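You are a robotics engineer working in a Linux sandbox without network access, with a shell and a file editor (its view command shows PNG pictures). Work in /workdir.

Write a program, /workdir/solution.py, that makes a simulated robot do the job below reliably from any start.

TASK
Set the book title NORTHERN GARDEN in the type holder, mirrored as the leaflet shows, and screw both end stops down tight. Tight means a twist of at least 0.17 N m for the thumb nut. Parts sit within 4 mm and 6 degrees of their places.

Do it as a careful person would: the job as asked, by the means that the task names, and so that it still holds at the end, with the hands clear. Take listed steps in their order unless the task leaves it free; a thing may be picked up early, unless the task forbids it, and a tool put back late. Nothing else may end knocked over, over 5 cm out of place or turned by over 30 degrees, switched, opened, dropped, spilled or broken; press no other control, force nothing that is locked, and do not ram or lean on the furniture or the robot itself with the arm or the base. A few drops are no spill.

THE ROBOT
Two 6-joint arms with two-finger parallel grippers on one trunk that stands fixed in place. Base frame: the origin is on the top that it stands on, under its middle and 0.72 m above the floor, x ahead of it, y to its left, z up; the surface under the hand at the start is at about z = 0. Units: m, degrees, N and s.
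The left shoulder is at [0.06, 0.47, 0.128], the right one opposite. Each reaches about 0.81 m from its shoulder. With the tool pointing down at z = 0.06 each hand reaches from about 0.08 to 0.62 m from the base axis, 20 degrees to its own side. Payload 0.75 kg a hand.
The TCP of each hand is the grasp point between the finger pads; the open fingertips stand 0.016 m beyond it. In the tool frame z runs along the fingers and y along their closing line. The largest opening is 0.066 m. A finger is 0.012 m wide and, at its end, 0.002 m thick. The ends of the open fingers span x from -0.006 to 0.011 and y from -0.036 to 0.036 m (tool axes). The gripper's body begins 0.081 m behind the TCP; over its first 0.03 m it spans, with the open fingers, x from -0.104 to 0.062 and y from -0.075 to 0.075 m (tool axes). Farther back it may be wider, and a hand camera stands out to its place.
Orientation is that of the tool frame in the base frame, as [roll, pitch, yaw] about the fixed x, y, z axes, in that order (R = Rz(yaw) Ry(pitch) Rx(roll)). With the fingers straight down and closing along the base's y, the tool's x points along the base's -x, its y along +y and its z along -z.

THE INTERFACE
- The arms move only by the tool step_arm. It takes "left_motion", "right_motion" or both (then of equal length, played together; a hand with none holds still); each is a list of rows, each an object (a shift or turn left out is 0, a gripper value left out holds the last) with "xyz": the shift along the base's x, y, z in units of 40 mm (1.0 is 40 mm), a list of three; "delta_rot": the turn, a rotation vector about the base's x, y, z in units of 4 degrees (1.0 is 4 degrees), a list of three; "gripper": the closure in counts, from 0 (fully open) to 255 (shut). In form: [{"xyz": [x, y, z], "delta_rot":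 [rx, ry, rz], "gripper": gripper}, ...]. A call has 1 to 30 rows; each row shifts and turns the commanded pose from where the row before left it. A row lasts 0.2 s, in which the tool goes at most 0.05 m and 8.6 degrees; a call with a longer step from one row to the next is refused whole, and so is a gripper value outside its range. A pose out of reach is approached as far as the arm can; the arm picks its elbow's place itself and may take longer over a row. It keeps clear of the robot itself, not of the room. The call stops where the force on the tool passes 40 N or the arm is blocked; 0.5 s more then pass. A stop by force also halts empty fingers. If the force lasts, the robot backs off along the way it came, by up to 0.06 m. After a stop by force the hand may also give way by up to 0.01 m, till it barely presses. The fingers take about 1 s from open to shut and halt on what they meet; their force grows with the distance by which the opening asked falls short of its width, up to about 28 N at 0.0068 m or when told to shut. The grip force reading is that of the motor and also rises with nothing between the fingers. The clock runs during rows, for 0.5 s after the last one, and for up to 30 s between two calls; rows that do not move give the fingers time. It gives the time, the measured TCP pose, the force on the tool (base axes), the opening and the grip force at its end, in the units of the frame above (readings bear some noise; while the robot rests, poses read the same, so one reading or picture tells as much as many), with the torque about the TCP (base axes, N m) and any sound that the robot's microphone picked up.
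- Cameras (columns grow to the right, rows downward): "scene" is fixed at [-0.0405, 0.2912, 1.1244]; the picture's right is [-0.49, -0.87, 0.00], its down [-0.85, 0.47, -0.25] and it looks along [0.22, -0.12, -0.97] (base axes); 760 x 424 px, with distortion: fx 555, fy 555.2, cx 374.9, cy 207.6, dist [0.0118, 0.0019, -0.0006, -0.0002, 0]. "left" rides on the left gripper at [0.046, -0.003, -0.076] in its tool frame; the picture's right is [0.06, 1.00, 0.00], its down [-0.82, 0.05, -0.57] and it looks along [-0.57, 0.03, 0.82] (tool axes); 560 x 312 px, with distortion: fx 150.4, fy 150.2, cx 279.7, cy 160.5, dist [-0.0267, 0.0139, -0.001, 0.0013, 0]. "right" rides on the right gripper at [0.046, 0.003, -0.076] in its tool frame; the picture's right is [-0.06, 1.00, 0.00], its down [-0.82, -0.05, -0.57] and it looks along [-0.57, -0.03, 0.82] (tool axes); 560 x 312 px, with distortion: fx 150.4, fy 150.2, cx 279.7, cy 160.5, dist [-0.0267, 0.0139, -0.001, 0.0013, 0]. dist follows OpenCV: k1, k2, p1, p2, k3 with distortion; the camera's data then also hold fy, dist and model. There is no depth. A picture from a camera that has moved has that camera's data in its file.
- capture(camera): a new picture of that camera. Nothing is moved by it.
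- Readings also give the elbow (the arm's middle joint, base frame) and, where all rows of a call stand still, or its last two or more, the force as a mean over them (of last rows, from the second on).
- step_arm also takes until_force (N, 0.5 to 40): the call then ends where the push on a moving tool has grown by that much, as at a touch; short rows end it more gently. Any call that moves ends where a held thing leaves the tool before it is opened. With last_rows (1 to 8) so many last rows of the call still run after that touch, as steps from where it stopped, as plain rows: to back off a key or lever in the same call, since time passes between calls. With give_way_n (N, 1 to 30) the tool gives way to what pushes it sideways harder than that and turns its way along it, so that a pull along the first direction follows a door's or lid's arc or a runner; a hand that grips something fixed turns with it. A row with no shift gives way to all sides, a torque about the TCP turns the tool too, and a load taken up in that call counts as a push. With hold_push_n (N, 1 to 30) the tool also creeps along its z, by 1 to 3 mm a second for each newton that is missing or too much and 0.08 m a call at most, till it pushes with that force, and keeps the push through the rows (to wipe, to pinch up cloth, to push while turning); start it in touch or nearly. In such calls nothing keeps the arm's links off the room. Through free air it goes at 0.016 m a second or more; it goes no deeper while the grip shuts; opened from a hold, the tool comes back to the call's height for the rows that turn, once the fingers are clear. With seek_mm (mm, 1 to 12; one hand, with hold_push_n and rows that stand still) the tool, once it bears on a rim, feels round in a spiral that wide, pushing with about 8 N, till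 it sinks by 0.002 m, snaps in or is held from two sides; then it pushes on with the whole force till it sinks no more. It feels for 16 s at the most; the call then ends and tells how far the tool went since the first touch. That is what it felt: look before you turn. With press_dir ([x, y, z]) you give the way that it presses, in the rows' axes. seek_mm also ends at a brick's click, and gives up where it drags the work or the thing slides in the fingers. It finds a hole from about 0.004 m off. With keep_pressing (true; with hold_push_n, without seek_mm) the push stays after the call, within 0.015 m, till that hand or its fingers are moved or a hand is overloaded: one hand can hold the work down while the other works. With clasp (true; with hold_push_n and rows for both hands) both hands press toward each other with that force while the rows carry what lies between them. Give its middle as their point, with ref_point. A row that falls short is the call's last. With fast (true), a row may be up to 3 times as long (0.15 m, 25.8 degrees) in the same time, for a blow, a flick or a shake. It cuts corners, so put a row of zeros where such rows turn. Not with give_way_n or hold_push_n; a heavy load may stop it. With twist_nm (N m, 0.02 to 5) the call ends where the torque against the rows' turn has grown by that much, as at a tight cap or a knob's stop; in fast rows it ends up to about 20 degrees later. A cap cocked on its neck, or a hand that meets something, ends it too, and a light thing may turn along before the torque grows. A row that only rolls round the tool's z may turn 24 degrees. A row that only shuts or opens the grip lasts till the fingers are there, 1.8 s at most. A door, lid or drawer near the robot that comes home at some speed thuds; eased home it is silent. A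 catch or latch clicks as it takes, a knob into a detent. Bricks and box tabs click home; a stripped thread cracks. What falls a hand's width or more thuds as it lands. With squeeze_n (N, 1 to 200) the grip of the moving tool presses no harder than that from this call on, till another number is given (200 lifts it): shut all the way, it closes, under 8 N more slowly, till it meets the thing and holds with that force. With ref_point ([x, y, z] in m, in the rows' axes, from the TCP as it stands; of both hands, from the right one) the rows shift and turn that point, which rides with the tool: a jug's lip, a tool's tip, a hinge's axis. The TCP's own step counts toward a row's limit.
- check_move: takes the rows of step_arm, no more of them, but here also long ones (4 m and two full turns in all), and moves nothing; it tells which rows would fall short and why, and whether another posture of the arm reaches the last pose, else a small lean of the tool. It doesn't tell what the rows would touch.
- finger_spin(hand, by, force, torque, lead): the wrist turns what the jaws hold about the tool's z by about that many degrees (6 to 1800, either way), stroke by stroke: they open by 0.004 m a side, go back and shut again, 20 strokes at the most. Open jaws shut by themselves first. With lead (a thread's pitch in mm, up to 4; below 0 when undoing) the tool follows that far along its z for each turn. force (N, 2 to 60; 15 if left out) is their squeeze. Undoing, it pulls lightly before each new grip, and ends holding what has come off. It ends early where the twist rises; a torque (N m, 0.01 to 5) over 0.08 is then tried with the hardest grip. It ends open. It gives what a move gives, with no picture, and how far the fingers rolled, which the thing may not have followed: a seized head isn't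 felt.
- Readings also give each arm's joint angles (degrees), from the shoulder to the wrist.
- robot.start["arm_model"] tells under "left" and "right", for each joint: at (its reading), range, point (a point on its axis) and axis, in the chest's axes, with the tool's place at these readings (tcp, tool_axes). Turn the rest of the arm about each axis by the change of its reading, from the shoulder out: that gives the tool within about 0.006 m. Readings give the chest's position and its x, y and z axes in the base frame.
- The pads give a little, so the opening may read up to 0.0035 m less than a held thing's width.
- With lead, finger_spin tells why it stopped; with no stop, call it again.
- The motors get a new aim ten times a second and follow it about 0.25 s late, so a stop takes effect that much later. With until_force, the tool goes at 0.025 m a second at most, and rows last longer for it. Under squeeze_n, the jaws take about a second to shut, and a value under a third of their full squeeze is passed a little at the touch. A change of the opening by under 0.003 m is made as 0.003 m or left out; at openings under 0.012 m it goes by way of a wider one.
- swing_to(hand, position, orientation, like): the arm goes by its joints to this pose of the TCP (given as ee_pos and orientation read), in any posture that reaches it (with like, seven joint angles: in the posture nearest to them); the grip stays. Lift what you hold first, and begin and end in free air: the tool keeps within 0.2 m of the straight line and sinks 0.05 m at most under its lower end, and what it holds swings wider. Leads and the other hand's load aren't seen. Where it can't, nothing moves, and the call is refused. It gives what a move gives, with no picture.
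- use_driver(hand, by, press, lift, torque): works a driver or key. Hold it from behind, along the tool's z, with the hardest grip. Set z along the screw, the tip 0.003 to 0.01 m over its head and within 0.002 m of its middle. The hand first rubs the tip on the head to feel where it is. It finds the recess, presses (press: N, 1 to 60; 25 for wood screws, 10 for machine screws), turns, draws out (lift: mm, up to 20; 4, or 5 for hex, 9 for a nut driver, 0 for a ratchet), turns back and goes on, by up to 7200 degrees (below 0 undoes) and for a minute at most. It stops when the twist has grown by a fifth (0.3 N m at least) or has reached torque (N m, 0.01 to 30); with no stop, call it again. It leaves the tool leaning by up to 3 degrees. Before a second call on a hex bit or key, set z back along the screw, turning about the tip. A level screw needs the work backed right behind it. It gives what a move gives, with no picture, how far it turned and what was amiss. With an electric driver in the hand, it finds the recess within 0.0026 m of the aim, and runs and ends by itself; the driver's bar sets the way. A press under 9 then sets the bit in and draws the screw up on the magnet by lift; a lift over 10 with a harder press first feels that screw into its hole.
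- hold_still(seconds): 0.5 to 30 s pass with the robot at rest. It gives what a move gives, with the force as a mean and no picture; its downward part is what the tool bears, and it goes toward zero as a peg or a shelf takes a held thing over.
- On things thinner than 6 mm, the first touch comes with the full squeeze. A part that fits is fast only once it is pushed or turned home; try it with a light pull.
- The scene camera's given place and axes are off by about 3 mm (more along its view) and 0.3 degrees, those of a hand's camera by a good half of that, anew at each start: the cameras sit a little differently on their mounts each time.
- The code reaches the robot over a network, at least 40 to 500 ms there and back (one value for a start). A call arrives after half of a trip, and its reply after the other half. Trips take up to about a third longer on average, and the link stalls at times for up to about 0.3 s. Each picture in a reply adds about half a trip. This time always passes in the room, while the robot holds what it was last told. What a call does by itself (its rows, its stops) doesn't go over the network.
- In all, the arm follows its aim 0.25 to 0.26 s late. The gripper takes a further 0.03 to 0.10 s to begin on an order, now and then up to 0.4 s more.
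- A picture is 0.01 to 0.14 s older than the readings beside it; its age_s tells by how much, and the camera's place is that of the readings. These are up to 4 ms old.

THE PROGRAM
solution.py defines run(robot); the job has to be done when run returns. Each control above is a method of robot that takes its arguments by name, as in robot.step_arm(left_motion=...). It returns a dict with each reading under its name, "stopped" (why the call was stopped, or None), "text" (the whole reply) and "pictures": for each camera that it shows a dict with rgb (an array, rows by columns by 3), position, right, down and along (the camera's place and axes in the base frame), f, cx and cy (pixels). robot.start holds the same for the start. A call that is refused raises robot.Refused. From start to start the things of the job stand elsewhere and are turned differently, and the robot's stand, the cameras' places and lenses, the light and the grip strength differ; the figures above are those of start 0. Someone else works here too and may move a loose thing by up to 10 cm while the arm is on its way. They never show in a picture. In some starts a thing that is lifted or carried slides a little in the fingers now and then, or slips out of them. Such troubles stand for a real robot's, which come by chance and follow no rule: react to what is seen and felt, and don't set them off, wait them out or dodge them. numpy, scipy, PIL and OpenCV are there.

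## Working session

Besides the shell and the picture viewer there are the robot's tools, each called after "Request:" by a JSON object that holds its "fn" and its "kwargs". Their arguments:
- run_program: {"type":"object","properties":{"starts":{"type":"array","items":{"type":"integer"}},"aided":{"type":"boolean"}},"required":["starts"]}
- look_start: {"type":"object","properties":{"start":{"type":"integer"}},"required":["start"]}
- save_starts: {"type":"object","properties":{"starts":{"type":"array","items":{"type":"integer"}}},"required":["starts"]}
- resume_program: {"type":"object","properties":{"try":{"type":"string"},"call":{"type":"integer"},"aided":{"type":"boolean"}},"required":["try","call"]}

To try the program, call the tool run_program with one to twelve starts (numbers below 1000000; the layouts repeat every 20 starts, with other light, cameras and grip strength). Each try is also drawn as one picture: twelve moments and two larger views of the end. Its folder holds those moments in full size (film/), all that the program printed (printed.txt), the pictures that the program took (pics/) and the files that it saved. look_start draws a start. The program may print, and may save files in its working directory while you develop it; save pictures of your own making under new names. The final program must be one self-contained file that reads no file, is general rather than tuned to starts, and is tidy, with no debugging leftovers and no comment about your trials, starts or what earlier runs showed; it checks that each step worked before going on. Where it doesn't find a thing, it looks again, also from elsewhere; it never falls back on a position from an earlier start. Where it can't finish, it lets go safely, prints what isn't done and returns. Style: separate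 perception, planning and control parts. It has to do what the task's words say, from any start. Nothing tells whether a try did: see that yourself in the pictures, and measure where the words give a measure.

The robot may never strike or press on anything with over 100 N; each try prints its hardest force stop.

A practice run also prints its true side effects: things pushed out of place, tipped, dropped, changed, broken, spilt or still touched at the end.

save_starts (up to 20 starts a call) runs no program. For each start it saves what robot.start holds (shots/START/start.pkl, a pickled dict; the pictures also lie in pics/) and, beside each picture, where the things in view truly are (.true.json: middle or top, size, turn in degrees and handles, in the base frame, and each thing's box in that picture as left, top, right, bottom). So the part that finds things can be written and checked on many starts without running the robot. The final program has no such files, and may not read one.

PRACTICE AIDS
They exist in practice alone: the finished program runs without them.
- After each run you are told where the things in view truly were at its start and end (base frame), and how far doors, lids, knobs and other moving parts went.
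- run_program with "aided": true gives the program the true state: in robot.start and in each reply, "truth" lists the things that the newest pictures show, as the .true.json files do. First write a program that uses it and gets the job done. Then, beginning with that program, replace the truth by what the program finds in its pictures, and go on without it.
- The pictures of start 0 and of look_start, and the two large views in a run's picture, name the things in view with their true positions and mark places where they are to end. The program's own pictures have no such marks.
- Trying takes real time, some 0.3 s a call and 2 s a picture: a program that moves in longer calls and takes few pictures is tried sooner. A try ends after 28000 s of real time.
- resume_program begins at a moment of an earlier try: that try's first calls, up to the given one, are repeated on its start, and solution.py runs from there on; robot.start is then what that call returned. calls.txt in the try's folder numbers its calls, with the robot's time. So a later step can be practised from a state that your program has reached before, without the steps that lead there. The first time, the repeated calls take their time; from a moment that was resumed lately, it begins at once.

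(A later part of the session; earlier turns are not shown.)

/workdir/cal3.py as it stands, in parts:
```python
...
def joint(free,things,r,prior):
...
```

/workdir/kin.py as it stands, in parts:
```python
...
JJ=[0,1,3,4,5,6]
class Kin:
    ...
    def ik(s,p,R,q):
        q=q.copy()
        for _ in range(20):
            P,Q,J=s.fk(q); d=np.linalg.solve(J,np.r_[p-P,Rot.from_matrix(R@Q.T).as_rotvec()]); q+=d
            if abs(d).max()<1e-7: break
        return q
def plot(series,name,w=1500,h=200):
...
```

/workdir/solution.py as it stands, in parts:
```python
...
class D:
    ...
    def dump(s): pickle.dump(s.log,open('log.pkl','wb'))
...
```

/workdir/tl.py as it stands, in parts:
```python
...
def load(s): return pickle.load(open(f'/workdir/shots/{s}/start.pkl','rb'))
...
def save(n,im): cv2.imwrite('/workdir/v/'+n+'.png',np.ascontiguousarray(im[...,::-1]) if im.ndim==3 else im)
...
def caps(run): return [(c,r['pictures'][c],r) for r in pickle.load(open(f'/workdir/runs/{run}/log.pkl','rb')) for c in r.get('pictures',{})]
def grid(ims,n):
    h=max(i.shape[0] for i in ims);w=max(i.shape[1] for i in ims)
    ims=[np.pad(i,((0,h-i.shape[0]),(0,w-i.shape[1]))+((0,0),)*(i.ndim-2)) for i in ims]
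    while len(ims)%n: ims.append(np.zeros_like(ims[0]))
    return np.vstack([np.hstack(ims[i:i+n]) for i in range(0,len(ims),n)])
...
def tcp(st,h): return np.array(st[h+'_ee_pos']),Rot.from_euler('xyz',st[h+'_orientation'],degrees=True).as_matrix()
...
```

View /workdir/v/a.png

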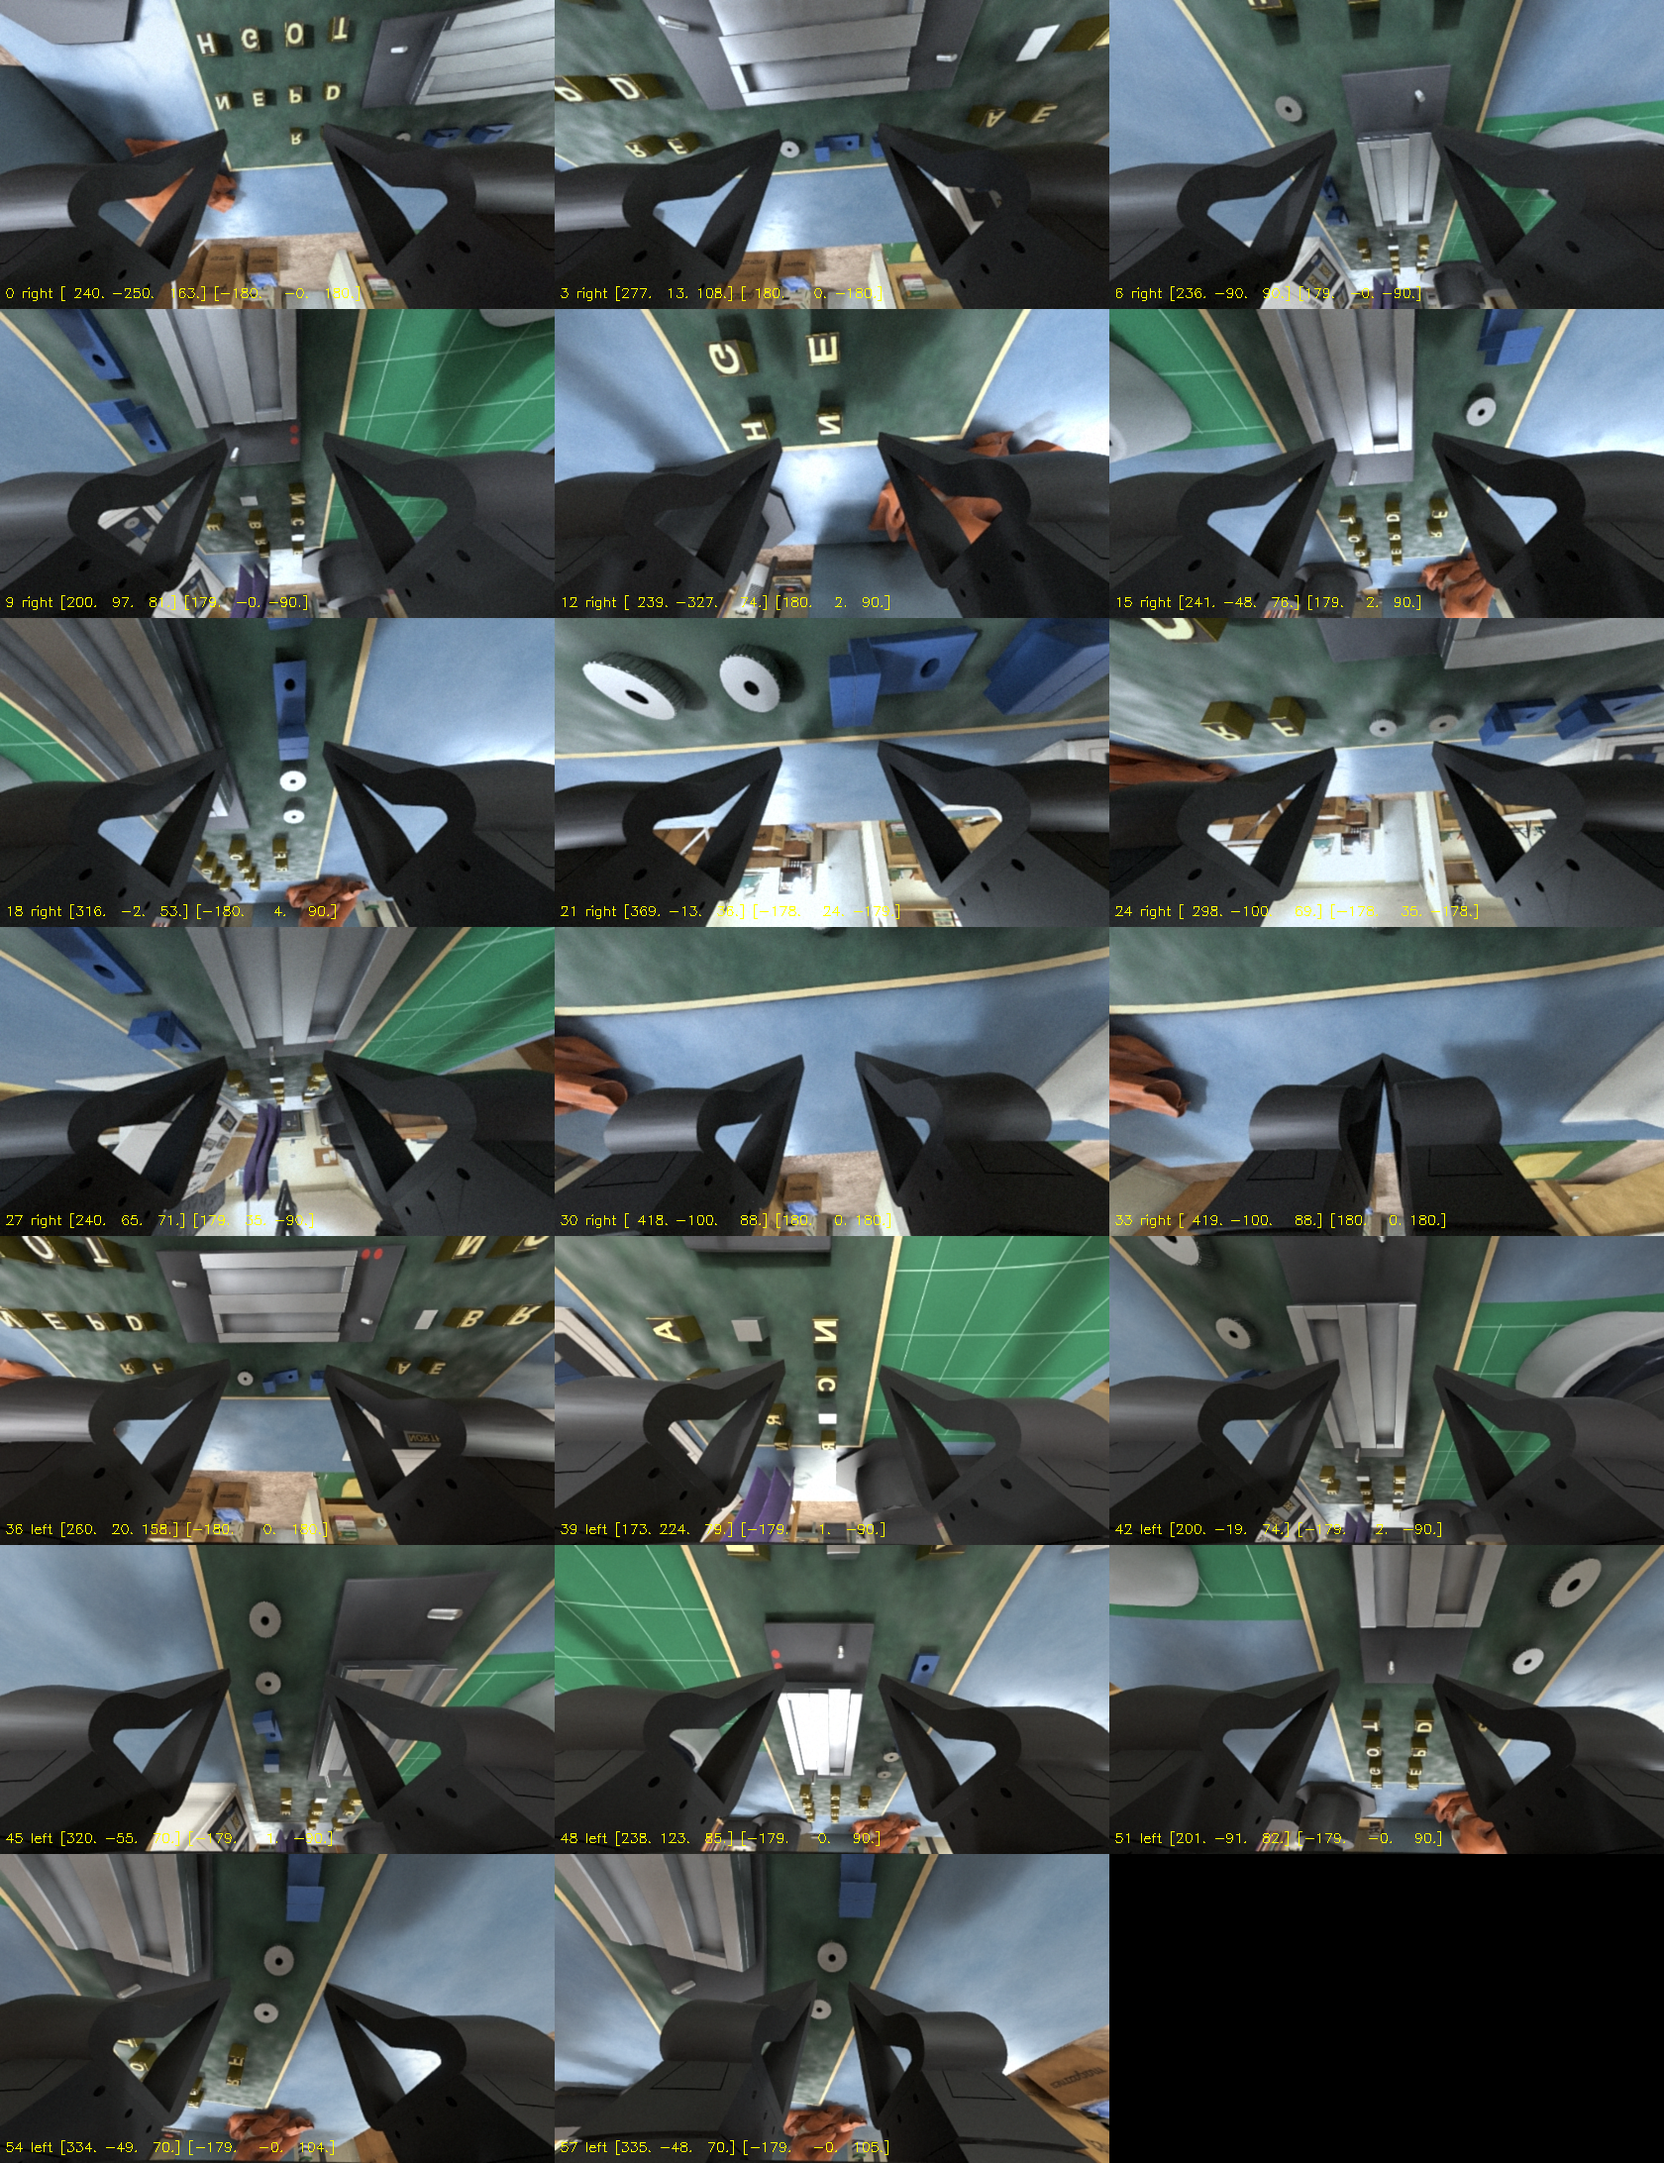

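```bash
cd /workdir; cat > /tmp/a.py <<'E'
import sys; sys.path.insert(0,'/workdir')
from tl import *
C=caps('004_start0')
ims=[]
for k in range(0,12):
    h,p,r=C[k]; im=p['rgb'].copy(); st=r['state']
    ims.append(im[::-1,::-1])
save('a',grid(ims,3))
E
python /tmp/a.py; cat runs/004_start0/solution.py | tail -30; ls start0 start0/pics pics
```

```text
    def __init__(s,robot):
        s.r=robot; s.last=robot.start; s.log=[]; s.cmd={h:s.pose(h) for h in ('left','right')}
    def pose(s,h):
        return np.array(s.last[h+'_ee_pos']),Rot.from_euler('xyz',s.last[h+'_orientation'],degrees=True).as_matrix()
    def rows(s,dp,dr,v=0.02,w=5,grip=None):
        n=int(max(1,np.ceil(np.linalg.norm(dp)/v),np.ceil(np.linalg.norm(dr)/w))); n=min(n,30)
        rows=[dict(xyz=list(map(float,dp/n/0.04)),delta_rot=list(map(float,dr/n/4))) for _ in range(n)]
        if grip is not None:
            for r in rows: r['gripper']=grip
        return rows
    def go(s,h,p,R,grip=None,v=0.02,**k):
        p0,R0=s.cmd[h]; s.cmd[h]=(np.array(p,float),R)
        rows=s.rows(np.array(p)-p0,Rot.from_matrix(R@R0.T).as_rotvec(degrees=True),v=v,grip=grip)
        s.step(h,rows,**k)
        p1,R1=s.pose(h); print('go',h,np.round(p,4),'err mm',np.round((p1-p)*1000,1),'deg',np.round(Rot.from_matrix(R1@R.T).as_rotvec(degrees=True),1),s.last['stopped'],s.last[h+'_ft_force'],list(s.last['pictures']))
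    def step(s,h,rows,**k):
        s.last=s.r.step_arm(**{h+'_motion':rows},**k); s.log.append(s.last); return s.last
    def cap(s,c):
        r=s.r.capture(camera=c); r['state']={k:v for k,v in s.last.items() if k not in('pictures','truth')}; s.log.append(r); return r
    def dump(s): pickle.dump(s.log,open('log.pkl','wb'))
def run(robot):
    d=D(robot)
    d.go('right',[0.25,-0.2,0.2],ori()); d.cap('right')
    d.go('left',[0.36,0.27,0.22],ori(55,0)); d.cap('left')
    for p,pi,ya in [([0.48,0.26,0.22],65,0),([0.46,0.26,0.16],65,0),([0.435,0.29,0.07],55,0),([0.44,0.47,0.07],55,30),([0.455,0.50,0.15],65,35),([0.48,0.5,0.22],65,30),([0.48,0.42,0.22],65,10),([0.48,0.34,0.22],65,10),([0.455,0.34,0.15],65,10),([0.455,0.42,0.15],65,10)]:
        d.go('left',p,ori(pi,ya)); d.cap('left')
    d.go('left',[0.3,0.27,0.22],ori(0,0)); d.cap('left')
    for p in [[0.24,0.015,0.12],[0.24,0.015,0.075],[0.24,-0.08,0.075],[0.33,-0.05,0.06],[0.33,0.05,0.06],[0.22,-0.22,0.07]]:
        d.go('right',p,ori()); d.cap('right')
    d.dump()
pics:

start0:
pics

start0/pics:
000_left.json
000_left.png
000_right.json
000_right.png
000_scene.json
000_scene.png
```

View /workdir/v/a.png

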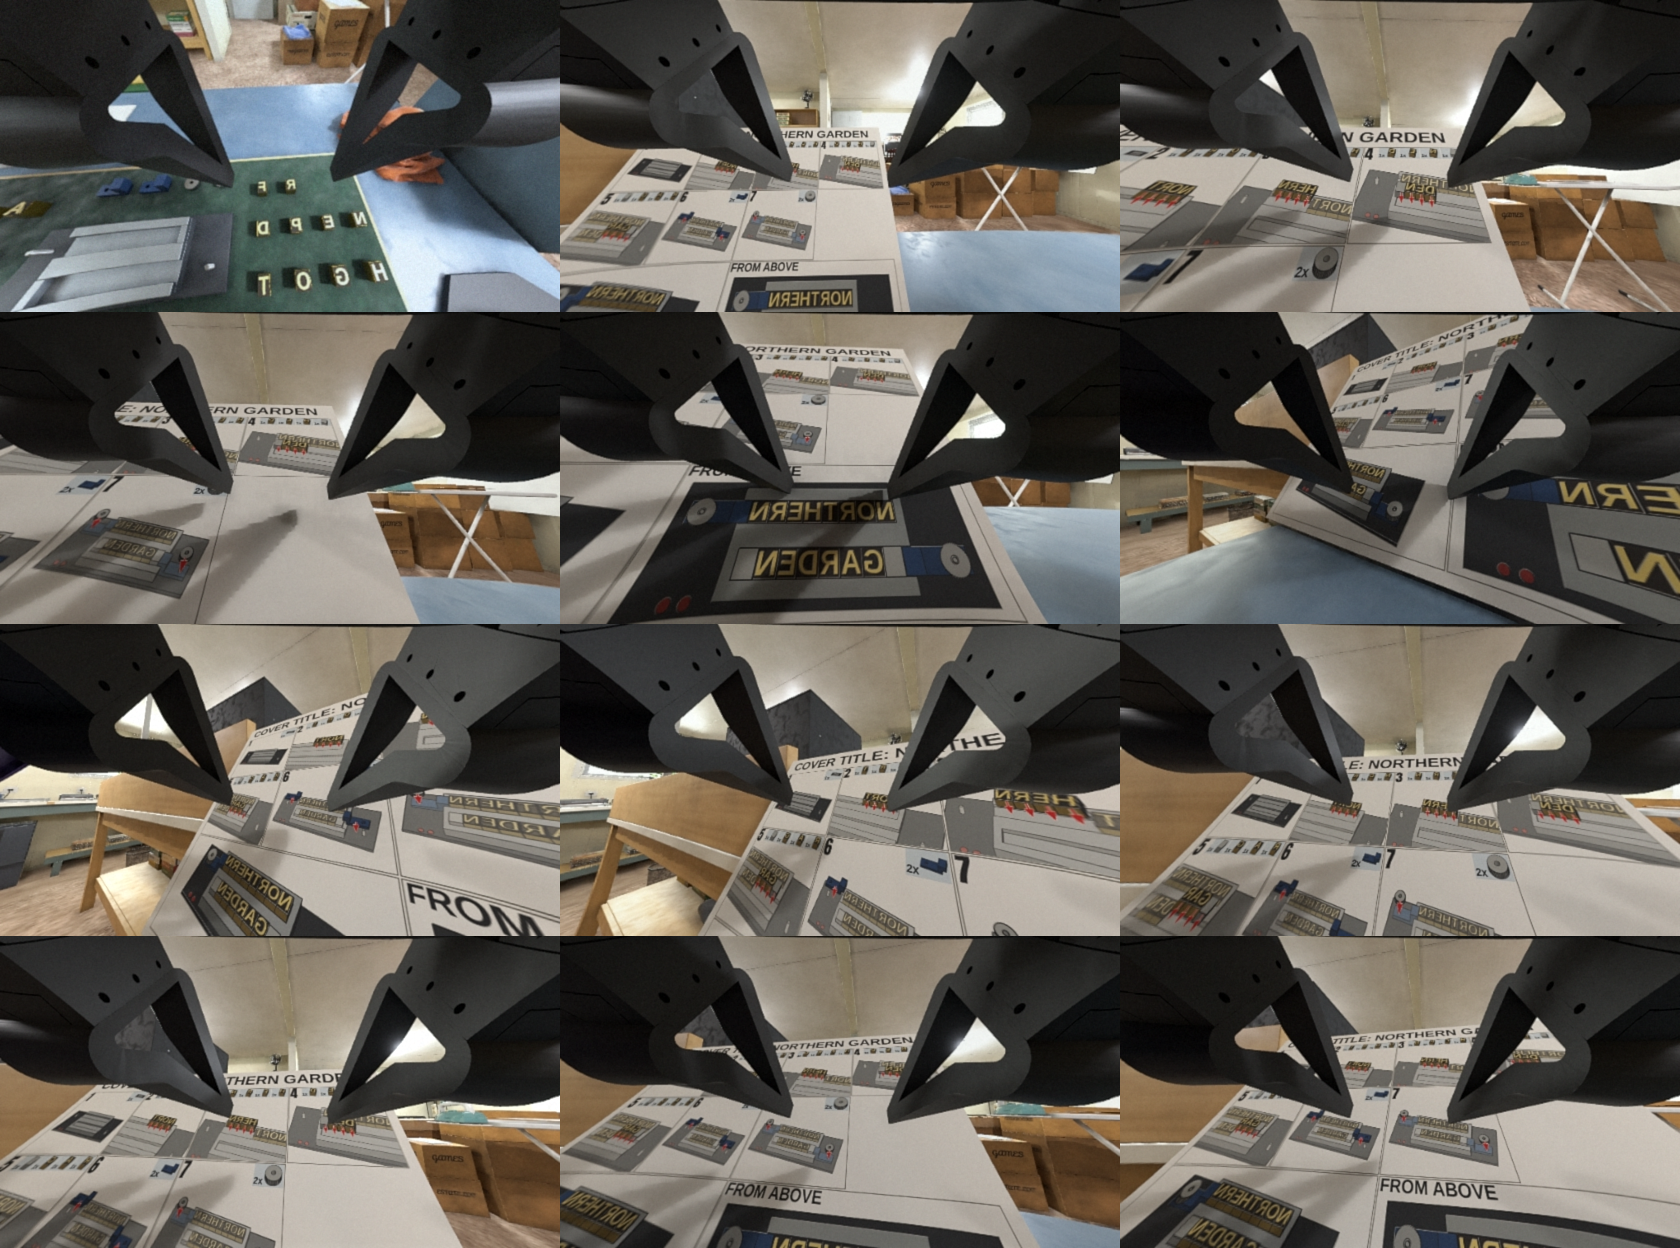

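```bash
cd /workdir; tail -28 runs/006_start0/solution.py; cat > /tmp/a.py <<'E'
import sys; sys.path.insert(0,'/workdir')
from kin import *
o=pickle.load(open('runs/006_start0/out.pkl','rb'))
print(type(o),len(o),o[0] if isinstance(o,list) else list(o))
s=load(0); print(s['arm_model']['right']); print({k:v for k,v in s['pictures']['right'].items() if k!='rgb'}); print(list(s))
E
python /tmp/a.py
```

```text
        return rows
    def go(s,h,p,R,grip=None,v=0.02,**k):
        p0,R0=s.cmd[h]; s.cmd[h]=(np.array(p,float),R)
        rows=s.rows(np.array(p)-p0,Rot.from_matrix(R@R0.T).as_rotvec(degrees=True),v=v,grip=grip)
        s.step(h,rows,**k)
        p1,R1=s.pose(h); print('go',h,np.round(p,4),'err mm',np.round((p1-p)*1000,1),'deg',np.round(Rot.from_matrix(R1@R.T).as_rotvec(degrees=True),1),s.last['stopped'],s.last[h+'_ft_force'],list(s.last['pictures']))
    def step(s,h,rows,**k):
        s.last=s.r.step_arm(**{h+'_motion':rows},**k); s.log.append(s.last); return s.last
    def cap(s,c):
        r=s.r.capture(camera=c); r['state']={k:v for k,v in s.last.items() if k not in('pictures','truth')}; s.log.append(r); return r
    def dump(s): pickle.dump(s.log,open('log.pkl','wb'))
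def run(robot):
    d=D(robot); h='right'; out=[]
    d.go('left',[0.25,0.36,0.22],ori())
    d.go(h,[0.22,-0.03,0.11],ori(0,90))
    def rec(tag):
        out.append((tag,d.cmd[h][0].copy(),d.cmd[h][1].copy(),{k:v for k,v in d.last.items() if k.startswith(h) or k=='time'}))
    rec('arrive'); d.cap(h); d.cap(h)
    for t in (.5,.5,.5,1,1,2,2,5,10):
        d.last=robot.hold_still(seconds=t); rec('hold')
    d.cap(h); d.cap(h)
    for ax in (2,1,0):
        for sg,n in ((-1,14),(1,28),(-1,14)):
            for k in range(n):
                dp=np.zeros(3); dp[ax]=sg*.001
                d.cmd[h]=(d.cmd[h][0]+dp,d.cmd[h][1]); d.step(h,d.rows(dp,np.zeros(3))); rec('s%d'%ax)
                if k%7==6: d.cap(h)
    pickle.dump(out,open('out.pkl','wb')); d.dump()
<class 'list'> 178 ('arrive', array([ 0.22, -0.03,  0.11]), array([[-0., -1.,  0.],
       [-1.,  0.,  0.],
       [ 0.,  0., -1.]]), {'time': 6.9, 'right_ee_pos': [0.2224, -0.0323, 0.1188], 'right_orientation': [178.8, 0.4, -90.5], 'right_ft_force': [0.3, 1.2, 1.6], 'right_ft_torque': [-0.11, 0.04, 0.0], 'right_grip_width': 0.066, 'right_finger_force': 0.0, 'right_joint angles': [69.1, 23.3, 0.0, 78.5, 1.3, 78.2, -20.8], 'right_elbow': [0.122, -0.308, 0.3799], "right joints allow a turn about the tool's z of": [190.0, -150.0]})
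{'at': [52.72, 23.2, 0.0, 52.1, 0.04, 105.44, 52.63], 'range': [[-175.0, 175.0], [-104.0, 70.0], [0.0, 0.0], [2.0, 178.0], [-175.0, 175.0], [-105.0, 126.0], [-175.0, 175.0]], 'point': [[0.06, -0.47, -0.048], [0.06, -0.47, 0.0], [0.06, -0.47, 0.0], [0.1647, -0.3324, 0.2523], [0.2819, -0.1785, 0.3031], [0.3405, -0.1015, 0.3284], [0.3396, -0.1026, 0.2237]], 'axis': [[0.0, 0.0, 1.0], [-0.7957, 0.6057, 0.0], [0.0, 0.0, 0.0], [-0.7957, 0.6057, 0.0], [0.5859, 0.7697, 0.2537], [-0.7958, 0.6055, 0.0007], [-0.0084, -0.0099, -0.9999]], 'slides': [False, False, False, False, False, False, False], 'tcp': [0.3389, -0.1035, 0.1287], 'tool_axes': [[-1.0, -0.001, 0.0076], [-0.001, 1.0, -0.0099], [-0.0076, -0.0099, -0.9999]]}
{'position': array([ 0.29, -0.1 ,  0.33]), 'right': array([ 0.06,  1.  , -0.01]), 'down': array([ 0.82, -0.04,  0.57]), 'along': array([ 0.57, -0.04, -0.82]), 'f': 150.4, 'cx': 279.7, 'cy': 160.5, 'fy': 150.2, 'dist': array([-0.03,  0.01, -0.  ,  0.  ,  0.  ]), 'model': 'radial', 'age_s': 0.032}
['stopped', 'text', 'time', 'left_ee_pos', 'left_orientation', 'left_ft_force', 'left_ft_torque', 'left_grip_width', 'left_finger_force', 'left_joint angles', 'left_elbow', 'right_ee_pos', 'right_orientation', 'right_ft_force', 'right_ft_torque', 'right_grip_width', 'right_finger_force', 'right_joint angles', 'right_elbow', 'chest position', 'chest axes', 'pictures', 'arm_model']
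```

```bash
cd /workdir; cat > /tmp/a.py <<'E'
import sys; sys.path.insert(0,'/workdir')
from kin import *
o=pickle.load(open('runs/006_start0/out.pkl','rb'))
K=Kin(load(0),'right'); Q=[];Cq=[];P=[]
for tag,cp,cR,st in o:
    q0=np.radians(st['right_joint angles'])[JJ]; p,R=tcp(st,'right'); Q.append(K.ik(p,R,q0)); Cq.append(K.ik(cp,cR,q0)); P.append(p)
Q=np.degrees(Q);Cq=np.degrees(Cq)
plot([(f'J{j+1}',[Q[:,j]-Q[0,j],Cq[:,j]-Cq[0,j]]) for j in range(6)],'a',h=170)
np.set_printoptions(precision=6); p=caps('006_start0')[0][1]; print(p['position'],p['along'])
print([round(x[3]['time'],2) for x in o[8:16]])
E
python /tmp/a.py
```

```text
[ 0.2208 -0.0782  0.1943] [ 0.0214  0.5795 -0.8147]
[24.2, 34.7, 35.7, 36.5, 37.3, 38.0, 38.8, 39.6]
```

View /workdir/v/a.png

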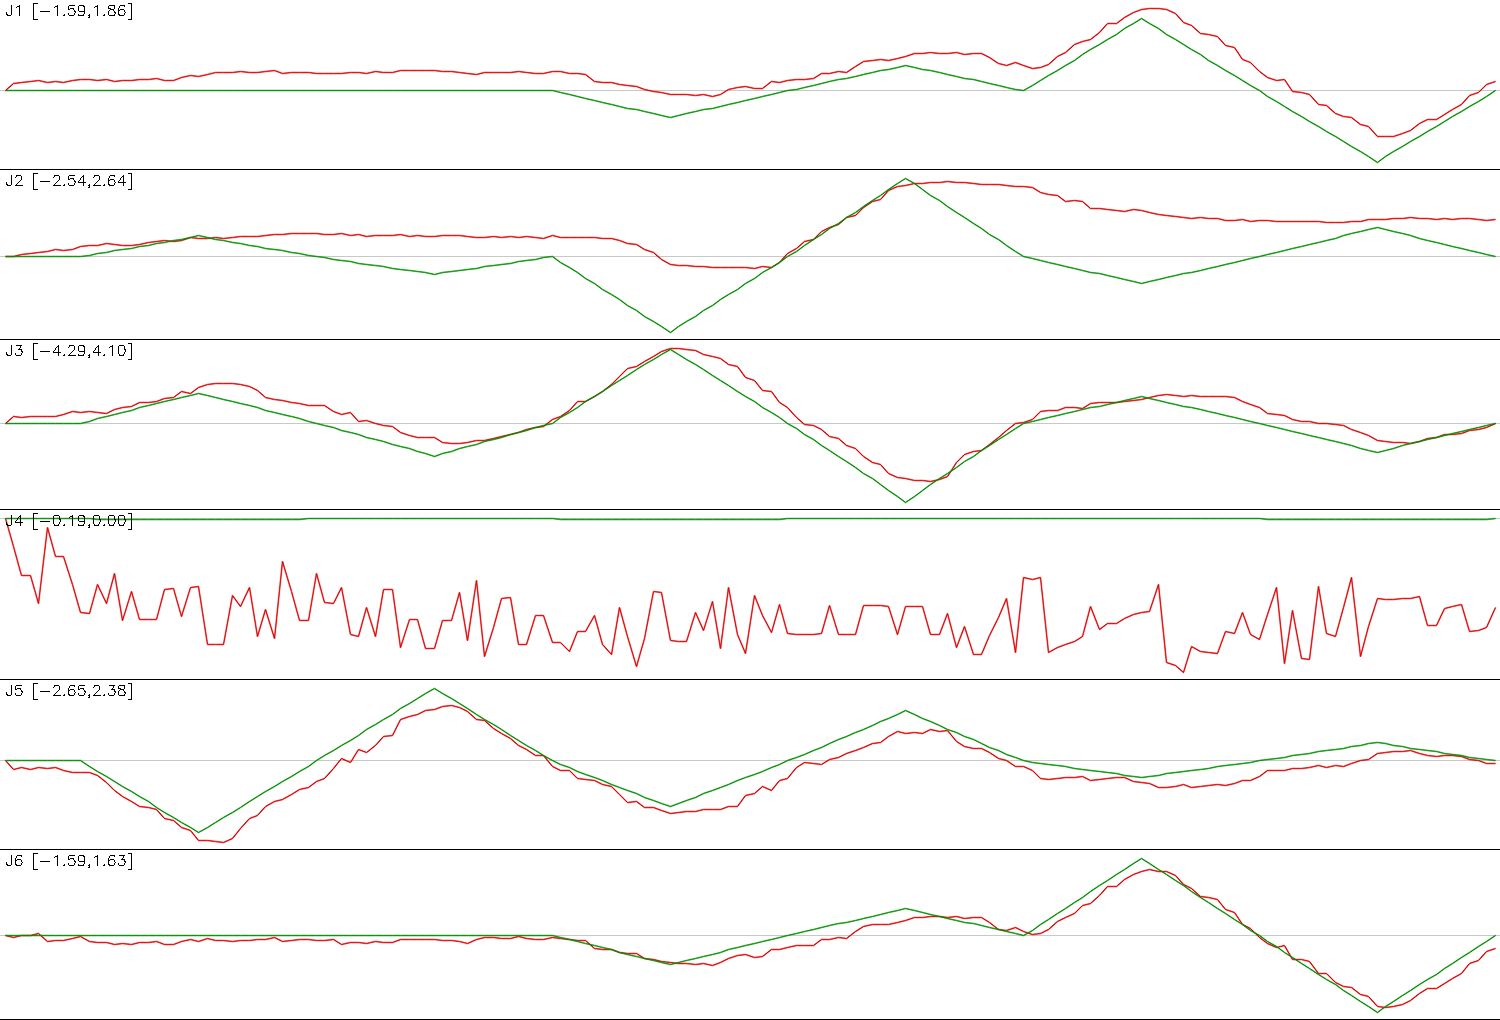

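```bash
cd /workdir; mkdir -p src; python - <<'E'
from tl import *
for s in range(0,20,2):
    d=load(s); print(s,d['left_ee_pos'],d['left_orientation'],d['right_ee_pos'],d['right_orientation'],d['chest position'],d['chest axes'][0],d['arm_model']['left']['point'][1])
print(load(0)['text'][-900:])
E
cat > src/a_geom.py <<'E'
"""Sets the title NORTHERN GARDEN in the type holder and screws both end stops down.

Lengths are in mm and poses are 4 x 4 matrices. The file has four parts: geometry,
perception, planning and control.
"""
import itertools

import cv2
import numpy as np
from scipy.spatial.transform import Rotation

# ============================================================================ geometry

DEG = np.pi / 180
SIDES = ("left", "right")


def frame(x=0.0, y=0.0, z=0.0, yaw=0.0):
    """A pose that stands upright at a place, turned by yaw (radians)."""
    c, s = np.cos(yaw), np.sin(yaw)
    return np.array([[c, -s, 0, x], [s, c, 0, y], [0, 0, 1, z], [0, 0, 0, 1.0]])


def step(six):
    """The pose given by a shift and a rotation vector."""
    pose = np.eye(4)
    pose[:3, :3] = cv2.Rodrigues(np.array(six[3:], float))[0]
    pose[:3, 3] = six[:3]
    return pose


def inverse(pose):
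    back = np.eye(4)
    back[:3, :3] = pose[:3, :3].T
    back[:3, 3] = -pose[:3, :3].T @ pose[:3, 3]
    return back


def apply(pose, points):
    return np.asarray(points, float) @ pose[:3, :3].T + pose[:3, 3]


def difference(goal, pose):
    """Shift and rotation vector, in base axes, that lead from pose to goal."""
    turn = Rotation.from_matrix(goal[:3, :3] @ pose[:3, :3].T).as_rotvec()
    return np.r_[goal[:3, 3] - pose[:3, 3], turn]


def moved(pose, six):
    """The pose after a shift and a turn about its own origin, both in base axes."""
    result = step(six)
    result[:3, :3] = result[:3, :3] @ pose[:3, :3]
    result[:3, 3] += pose[:3, 3]
    return result


def raised(pose, height):
    return frame(z=height) @ pose


def heading(pose):
    return np.arctan2(pose[1, 0], pose[0, 0])


def wrap(angle, period=2 * np.pi):
    return (angle + period / 2) % period - period / 2


def skew(v):
    return np.array([[0, -v[2], v[1]], [v[2], 0, -v[0]], [-v[1], v[0], 0]])


def adjoint(pose):
    """Maps a small motion in the pose's own axes to the same motion about the base origin."""
    result = np.zeros((6, 6))
    result[:3, :3] = result[3:, 3:] = pose[:3, :3]
    result[:3, 3:] = skew(pose[:3, 3]) @ pose[:3, :3]
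    return result


DOWN = np.diag([-1.0, 1.0, -1.0, 1.0])


def pointing_down(x, y, z, yaw=0.0):
    return frame(x, y, z, yaw) @ DOWN


def read_pose(reply, side):
    pose = np.eye(4)
    pose[:3, :3] = Rotation.from_euler("xyz", reply[side + "_orientation"], degrees=True).as_matrix()
    pose[:3, 3] = 1000 * np.array(reply[side + "_ee_pos"])
    return pose


class Chain:
    """The kinematics of one arm as its motors read them."""

    USED = [0, 1, 3, 4, 5, 6]

    def __init__(self, start, side):
        model = start["arm_model"][side]
        chest = np.array(start["chest position"])
        self.rest = np.radians(model["at"])[self.USED]
        self.range = np.radians(model["range"])[self.USED]
        axes = np.array(model["axis"])[self.USED]
        self.axes = axes / np.linalg.norm(axes, axis=1)[:, None]
        self.points = 1000 * (np.array(model["point"])[self.USED] + chest)
        self.tool = np.eye(4)
        self.tool[:3, :3] = Rotation.from_matrix(np.array(model["tool_axes"]).T).as_matrix()
        self.tool[:3, 3] = 1000 * (model["tcp"] + chest)
        self.shoulder = self.points[1]

    def forward(self, joints):
        """The tool's pose, and its motion about the base origin for each joint."""
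        pose, motions = np.eye(4), np.empty((6, 6))
        for j in range(6):
            axis, point = pose[:3, :3] @ self.axes[j], apply(pose, self.points[j])
            motions[:3, j], motions[3:, j] = skew(point) @ axis, axis
            turn = step(np.r_[0, 0, 0, axis * (joints[j] - self.rest[j])])
            turn[:3, 3] = point - turn[:3, :3] @ point
            pose = turn @ pose
        return pose @ self.tool, motions

    def solve(self, goal, joints, forward=None):
        """Joint angles near the given ones that reach the goal, or None."""
        joints = np.array(joints, float)
        for _ in range(40):
            pose, motions = (forward or self.forward)(joints)
            error = difference(goal, pose)
            if np.abs(error * [1, 1, 1, 200, 200, 200]).max() < 0.005:
                return joints
            change = np.linalg.solve(adjoint(frame(*-pose[:3, 3])) @ motions, error)
            joints += change * min(1.0, 0.4 / np.abs(change).max())
            joints[2] = max(joints[2], 0.5 * DEG)
        return None
E
cat > /tmp/t1.py <<'E'
import pickle
class Arm:
    SLACK=np.radians([0.17,1.1,0.45,0.2,0.2,0.05])
    def __init__(s,robot,side):
        s.robot,s.side=robot,side; s.chain=Chain(robot.start,side); s.log=[]; s.note(robot.start); s.command=s.joints.copy(); s.offset=np.zeros(6)
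    def note(s,r):
        s.reply=r; s.read=read_pose(r,s.side); s.joints=s.chain.solve(s.read,np.radians(r[s.side+'_joint angles'])[Chain.USED])
    def send(s,cmds,grip=None,**o):
        rows=[]; last=s.chain.forward(s.command)[0]
        for c in cmds:
            p=s.chain.forward(c)[0]; d=difference(p,last); last=p
            n=int(max(1,np.ceil(np.linalg.norm(d[:3])/48),np.ceil(np.linalg.norm(d[3:])/(8.4*DEG))))
            rows+=[dict(xyz=(d[:3]/n/40).tolist(),delta_rot=(d[3:]/n/4/DEG).tolist()) for _ in range(n)]
        if grip is not None: rows[0]['gripper']=grip
        q0=s.joints
        for k in range(0,len(rows),30): s.note(s.robot.step_arm(**{s.side+'_motion':rows[k:k+30]},**o))
        s.command=cmds[-1]
        s.log.append(dict(q0=q0,q=s.joints,c=s.command,cmds=cmds,r={k:v for k,v in s.reply.items() if k.startswith(s.side) or k in('time','stopped')}))
    def glide(s,goal,speed=25):
        d=difference(goal,s.read); n=int(max(1,np.ceil(np.linalg.norm(d[:3])/speed),np.ceil(np.linalg.norm(d[3:])/(7*DEG))))
        qs=[s.joints]
        for k in range(n): qs.append(s.chain.solve(moved(s.read,d*(k+1)/n),qs[-1]))
        v=np.diff(qs,axis=0); sg=np.clip(v/np.radians(.03),-1,1)
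        cmds=[qs[0]+s.offset+sg[0]*s.SLACK]+[q+s.offset+g*s.SLACK for q,g in zip(qs[1:],sg)]
        s.send(cmds+cmds[-1:]); s.offset+=.8*(qs[-1]-s.joints)*(abs(qs[-1]-qs[0])>.3*DEG)
        e=difference(goal,s.read); print(s.side,np.round(goal[:3,3]),np.round(e[:3],1),np.round(e[3:]/DEG,1),np.round(s.offset/DEG,2),s.reply['stopped'])
    def cap(s):
        r=s.robot.capture(camera=s.side); r['state']={k:v for k,v in s.reply.items() if k not in('pictures','truth')}; return r
def run(robot):
    A={h:Arm(robot,h) for h in SIDES}; log=[]
    for h,sg in(('left',1),('right',-1)): A[h].glide(pointing_down(250,sg*330,200))
    for h,sg in(('left',1),('right',-1)):
        a=A[h]
        for x,y,z,yaw in[(350,270,150,0),(270,270,150,0),(190,270,150,0),(190,50,150,0),(270,50,150,0),(350,50,150,0),(320,50,100,-90),(230,50,100,-90),(200,220,90,-90),(270,270,90,-90),(270,220,110,0),(240,220,90,90),(230,30,100,90),(320,50,90,90),(250,330,200,0)]:
            a.glide(pointing_down(x,sg*y,z,yaw*DEG))
            if z<200: log.append(a.cap())
    pickle.dump(log,open('log.pkl','wb')); pickle.dump({h:A[h].log for h in A},open('arm.pkl','wb'))
E
cat src/a_geom.py /tmp/t1.py > solution.py
```

```text
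0 [0.3013, 0.1871, 0.2656] [179.5, -0.3, 179.9] [0.3387, -0.1037, 0.2567] [-179.4, -0.4, -180.0] [0.0001, -0.0001, 0.1279] [1.0, -0.0004, 0.0] [0.06, 0.47, 0.0]
2 [0.3095, 0.1731, 0.2719] [179.4, -0.5, 179.9] [0.3344, -0.118, 0.2509] [-179.4, -0.5, -180.0] [0.0, -0.0002, 0.128] [1.0, -0.0004, 0.0] [0.06, 0.47, 0.0]
4 [0.3231, 0.1452, 0.227] [179.5, -0.4, 179.9] [0.3456, -0.0762, 0.2254] [-179.3, -0.4, -180.0] [0.0001, -0.0002, 0.1281] [1.0, -0.0004, 0.0] [0.06, 0.47, 0.0]
6 [0.3137, 0.1655, 0.2854] [179.4, -0.4, -180.0] [0.3457, -0.077, 0.2247] [-179.3, -0.5, -180.0] [0.0001, -0.0001, 0.128] [1.0, -0.0004, 0.0] [0.06, 0.47, 0.0]
8 [0.3168, 0.1592, 0.2535] [179.5, -0.4, 180.0] [0.2838, -0.0597, 0.261] [-179.4, -0.3, 180.0] [0.0001, -0.0001, 0.128] [1.0, 0.0, 0.0] [0.06, 0.47, 0.0]
10 [0.3019, 0.1861, 0.255] [179.5, -0.4, 179.9] [0.347, -0.0724, 0.2247] [-179.3, -0.4, -180.0] [-0.0001, -0.0001, 0.1282] [1.0, -0.0004, 0.0] [0.06, 0.47, 0.0]
12 [0.3126, 0.1674, 0.2785] [179.5, -0.4, 179.9] [0.3457, -0.077, 0.2254] [-179.4, -0.4, -180.0] [0.0001, 0.0002, 0.128] [1.0, -0.0004, 0.0] [0.06, 0.47, 0.0]
14 [0.3001, 0.1889, 0.2974] [179.6, -0.4, -180.0] [0.3453, -0.0786, 0.2249] [-179.4, -0.4, -179.9] [-0.0002, -0.0, 0.1281] [1.0, 0.0, 0.0] [0.06, 0.47, 0.0]
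16 [0.315, 0.1625, 0.2269] [179.5, -0.4, 179.9] [0.2764, -0.0873, 0.2773] [-179.5, -0.4, -179.9] [0.0, -0.0, 0.1279] [1.0, -0.0004, 0.0] [0.06, 0.47, 0.0]
18 [0.3425, 0.24, 0.2269] [179.6, -0.5, 179.8] [0.3457, -0.0763, 0.2246] [-179.3, -0.5, 180.0] [-0.0001, -0.0001, 0.128] [1.0, -0.0004, 0.0] [0.06, 0.47, 0.0]
time: 0.0
left_ee_pos: [0.3013, 0.1871, 0.2656]
left_orientation: [179.5, -0.3, 179.9]
left_ft_force: [-0.3, -1.0, 0.7]
left_ft_torque: [-0.03, -0.02, -0.01]
left_grip_width: 0.066
left_finger_force: 0.1
left_joint angles: [49.5, 3.3, 0.0, 78.8, 0.0, 98.5, 49.4]
left_elbow: [0.11, 0.4121, 0.4237]
right_ee_pos: [0.3387, -0.1037, 0.2567]
right_orientation: [-179.4, -0.4, -180.0]
right_ft_force: [0.0, 0.2, 1.0]
right_ft_torque: [0.04, -0.03, -0.03]
right_grip_width: 0.066
right_finger_force: 0.1
right_joint angles: [52.7, 23.2, 0.0, 52.1, 0.0, 105.4, 52.6]
right_elbow: [0.1651, -0.3321, 0.3802]
chest position: [0.0001, -0.0001, 0.1279]
chest axes: [[1.0, -0.0004, 0.0], [0.0004, 1.0, 0.0], [0.0, 0.0, 1.0]]
```

Request:
{"fn": "run_program", "kwargs": {"starts": [1]}}

```text
start 1: the program ran to its end; ended at 98 s after 60 calls; force stops 0; side effects: none; picture: runs/007_start1/film.png
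truly, at the start (base frame, m): type holder middle [0.22, 0.015, 0.024], turned -90.0 degrees; brass letter middle [0.175, 0.2, 0.02], turned -90.0 degrees; brass letter middle [0.175, -0.22, 0.02], turned -90.0 degrees; brass letter middle [0.175, 0.35, 0.02], turned -90.0 degrees; brass letter middle [0.175, -0.17, 0.02], turned -90.0 degrees; brass letter middle [0.175, -0.32, 0.02], turned -90.0 degrees; brass letter middle [0.305, 0.25, 0.02], turned -90.0 degrees; brass letter middle [0.24, 0.3, 0.02], turned -90.0 degrees; brass letter middle [0.24, 0.35, 0.02], turned -90.0 degrees; blank spacer middle [0.24, 0.2, 0.018], turned -90.0 degrees; brass letter middle [0.175, -0.27, 0.02], turned -90.0 degrees; brass letter middle [0.305, 0.2, 0.02], turned -90.0 degrees; brass letter middle [0.305, -0.22, 0.02], turned -90.0 degrees; brass letter middle [0.24, -0.17, 0.02], turned -90.0 degrees; brass letter middle [0.24, -0.27, 0.02], turned -90.0 degrees; brass letter middle [0.24, -0.32, 0.02], turned -90.0 degrees
truly, at the end (base frame, m): type holder middle [0.22, 0.015, 0.024], turned -90.0 degrees; brass letter middle [0.175, 0.2, 0.02], turned -90.0 degrees; brass letter middle [0.175, -0.22, 0.02], turned -90.0 degrees; brass letter middle [0.175, 0.35, 0.02], turned -90.0 degrees; brass letter middle [0.175, -0.17, 0.02], turned -90.0 degrees; brass letter middle [0.175, -0.32, 0.02], turned -90.0 degrees; brass letter middle [0.305, 0.25, 0.02], turned -90.0 degrees; brass letter middle [0.24, 0.3, 0.02], turned -90.0 degrees; brass letter middle [0.24, 0.35, 0.02], turned -90.0 degrees; blank spacer middle [0.24, 0.2, 0.018], turned -90.0 degrees; brass letter middle [0.175, -0.27, 0.02], turned -90.0 degrees; brass letter middle [0.305, 0.2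, 0.02], turned -90.0 degrees; brass letter middle [0.305, -0.22, 0.02], turned -90.0 degrees; brass letter middle [0.24, -0.17, 0.02], turned -90.0 degrees; brass letter middle [0.24, -0.27, 0.02], turned -90.0 degrees; brass letter middle [0.24, -0.32, 0.02], turned -90.0 degrees
 -0.55] None
left [350.  50. 150.] [ 0.1 -0.9  1.9] [ 0.3 -0.2  0.2] [-0.03  0.01 -1.32  0.46  0.42 -0.24] None
left [320.  50. 100.] [0.1 2.5 0.1] [ 0.3 -1.2 -0.2] [ 0.21 -0.56 -0.36 -0.5  -0.26  0.03] None
left [230.  50. 100.] [-2.   0.8 -1.6] [ 0.2 -0.5  0.5] [ 0.56 -0.72  0.14 -0.95 -0.62  0.9 ] None
left [200. 220.  90.] [-0.4 -3.4 -5.4] [0.9 0.3 0.2] [ 0.99  0.56 -0.31 -1.12 -0.71  1.57] None
left [270. 270.  90.] [1.2 1.  3.5] [-0.5 -0.5  0.1] [ 0.74 -0.04 -0.25 -1.12 -0.71  1.39] None
left [270. 220. 110.] [-0.6 -0.3 -0.6] [-0.6  1.3 -0.1] [ 0.15  0.15 -0.39 -1.12 -0.48  0.23] None
left [240. 220.  90.] [-3.7 -1.  -4.6] [-1.4  1.3  0.5] [-0.28  0.11  0.43  0.56 -1.58 -0.55] None
left [230.  30. 100.] [ 0.5 -1.2  9.4] [-1.2 -0.3  0.1] [-0.34 -0.75  0.34  0.69 -1.61 -0.56] None
left [320.  50.  90.] [-0.7 -1.  -0.6] [-0.1  0.3 -0.4] [-0.33 -0.6   0.19  0.69 -1.55 -0.93] None
left [250. 330. 200.] [-2.1  2.2 -8. ] [1.9 1.6 0.4] [-0.02  0.33  0.66  0.19 -1.03 -0.24] None
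right [ 350. -270.  150.] [4.1 1.1 4.1] [ 0.1 -0.6 -0.1] [ 0.28  0.63 -0.18  0.   -0.64  0.19] None
right [ 270. -270.  150.] [ 0.3 -1.5 -2.6] [-0.2  0.1 -0.4] [ 0.12  0.73  0.14  0.   -0.88  0.37] None
right [ 190. -270.  150.] [ 0.2  0.8 -2. ] [-0.5  0.4 -0.2] [ 0.13  1.29 -0.01  0.   -0.79  0.53] None
right [190. -50. 150.] [ 0.7 -1.1 12.7] [0.7 0.1 0.2] [-0.08  0.46 -0.74  0.    0.26  0.11] None
right [270. -50. 150.] [ 0.8 -0.2  2.9] [0.2 0.1 0.1] [-0.22  0.35 -1.02  0.    0.54 -0.12] None
right [350. -50. 150.] [-1.3  0.9  3.6] [ 0.3 -0.1  0.1] [-0.1   0.13 -1.19  0.    0.69 -0.09] None
right [320. -50. 100.] [-0.4  1.2  1.8] [ 2.5  0.1 -0.3] [-0.47 -1.03  0.45  0.   -1.46 -0.4 ] None
right [230. -50. 100.] [-4.5  0.2 -0.8] [0.9 1.1 0.1] [-0.51 -1.44  1.23  1.13 -2.16 -0.83] None
right [ 200. -220.   90.] [ 2.2  1.  -7. ] [-0.8  0.7  0.4] [-0.88 -0.1   0.99  1.34 -2.44 -1.62] None
right [ 270. -270.   90.] [0.7 2.5 2.2] [-0.4  0.3  0.2] [-0.62  0.3   0.18  1.34 -2.44 -1.48] None
right [ 270. -220.  110.] [-2.7 -3.6  2.1] [-2.   0.3 -0.2] [-0.13  0.37 -0.28  1.34 -0.7  -0.42] None
right [ 240. -220.   90.] [ 0.5 -1.  -1.6] [-1.2 -2.   0.1] [ 0.92  0.3   0.05 -0.75 -1.17  1.53] None
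right [230. -30. 100.] [ 4.  -0.8  6.5] [ 0.2 -0.6  0.2] [ 0.7  -0.09 -0.36 -1.16 -0.7   1.25] None
right [320. -50.  90.] [ 0.8 -1.8  0.9] [ 0.2 -0.3  0.4] [ 0.6  -0.49  0.19 -1.28 -1.11  0.86] None
right [ 250. -330.  200.] [-1.5  2.2 -6.1] [-0.4  2.2 -0. ] [ 0.44  0.69  0.19 -1.28 -0.68  0.65] None
```

```bash
cd /workdir; cat > /tmp/a.py <<'E'
import sys; sys.path.insert(0,'/workdir'); sys.path.insert(0,'/workdir/src')
from tl import load,pickle
from a_geom import *
np.set_printoptions(precision=2,suppress=True,linewidth=170)
L=pickle.load(open('runs/007_start1/arm.pkl','rb')); st=load(1)
for h in SIDES:
    ch=Chain(st,h); A=[];y=[]; r0=read_pose(st,h); d0=inverse(r0)@pointing_down(*r0[:3,3]); print(h,'start diff',np.degrees(difference(d0,np.eye(4))[3:]))
    for l in L[h]:
        T,M=ch.forward(l['q']); J=adjoint(frame(*-T[:3,3]))@M; Ji=np.linalg.inv(J)
        c=l['cmds']; v=c[-2]-c[-3] if len(c)>3 else c[-2]-c[0]; sg=np.where(abs(l['q']-l['q0'])>.5*DEG,np.sign(v),0)
        lev=-J[2]/400
        A.append(np.hstack([np.diag(sg),np.eye(6),np.diag(lev)[:,1:3],np.diag(sg*abs(lev))[:,1:3],Ji[:,:3]/DEG,Ji[:,3:]@T[:3,:3]])); y.append((l['c']-l['q'])/DEG)
    A=np.array(A);y=np.array(y); w=1/np.array([.05,.2,.1,.1,.1,.05])
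    pr=np.r_[[1]*6,[.3]*6,[1]*4,[5]*3,[2]*3]
    M=(A*w[:,None]).reshape(-1,A.shape[2]); s=np.linalg.solve(M.T@M+np.diag(pr**-2.),M.T@(y*w).ravel()); e=y-A@s
    print('b',s[:6],'o',s[6:12],'grav',s[12:14],'bload',s[14:16],'dp',s[16:19],'dr',s[19:],'res',e.std(0))
    if h=='right': print(e)
E
python /tmp/a.py
```

```text
left start diff [ 0.4 -0.5 -0.1]
b [ 0.27 -0.21 -0.72 -0.02  0.23  0.35] o [-0.2   0.06 -0.48 -0.03  0.21 -0.  ] grav [-1.  -0.6] bload [1.28 1.96] dp [-1.97 -0.59 -8.25] dr [-0.69  0.95  0.23] res [0.17 0.21 0.33 0.13 0.36 0.24]
right start diff [-0.5 -0.5  0. ]
b [0.18 0.42 0.09 0.   0.2  0.2 ] o [-0.18  0.43 -0.59 -0.07 -0.22 -0.  ] grav [-1.43  0.12] bload [0.75 0.66] dp [-1.48  0.93 -8.39] dr [ 1.07  0.98 -0.09] res [0.11 0.19 0.31 0.15 0.33 0.19]
[[-0.01 -0.16  0.31  0.13 -0.49 -0.26]
 [ 0.01  0.3   0.01 -0.06 -0.36 -0.08]
 [-0.16 -0.07  0.26 -0.1  -0.83 -0.07]
 [ 0.07  0.19 -0.14 -0.16  0.14  0.35]
 [ 0.1  -0.05 -0.   -0.1   0.43  0.13]
 [-0.1   0.11 -0.1   0.05  0.33  0.06]
 [-0.   -0.1  -0.02  0.16  0.21  0.04]
 [-0.02  0.13 -0.1  -0.05  0.    0.02]
 [ 0.02 -0.34  0.45  0.29 -0.06 -0.27]
 [-0.13  0.1   0.18  0.06 -0.17 -0.18]
 [ 0.31  0.3  -0.9  -0.36  0.13  0.29]
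 [-0.12 -0.31  0.26 -0.02 -0.04 -0.15]
 [ 0.1   0.04 -0.24  0.18  0.5   0.35]
 [ 0.03 -0.02 -0.07  0.    0.21  0.01]
 [-0.01 -0.12  0.34  0.01 -0.05 -0.08]
 [-0.05  0.21 -0.3  -0.05  0.02 -0.17]]
```

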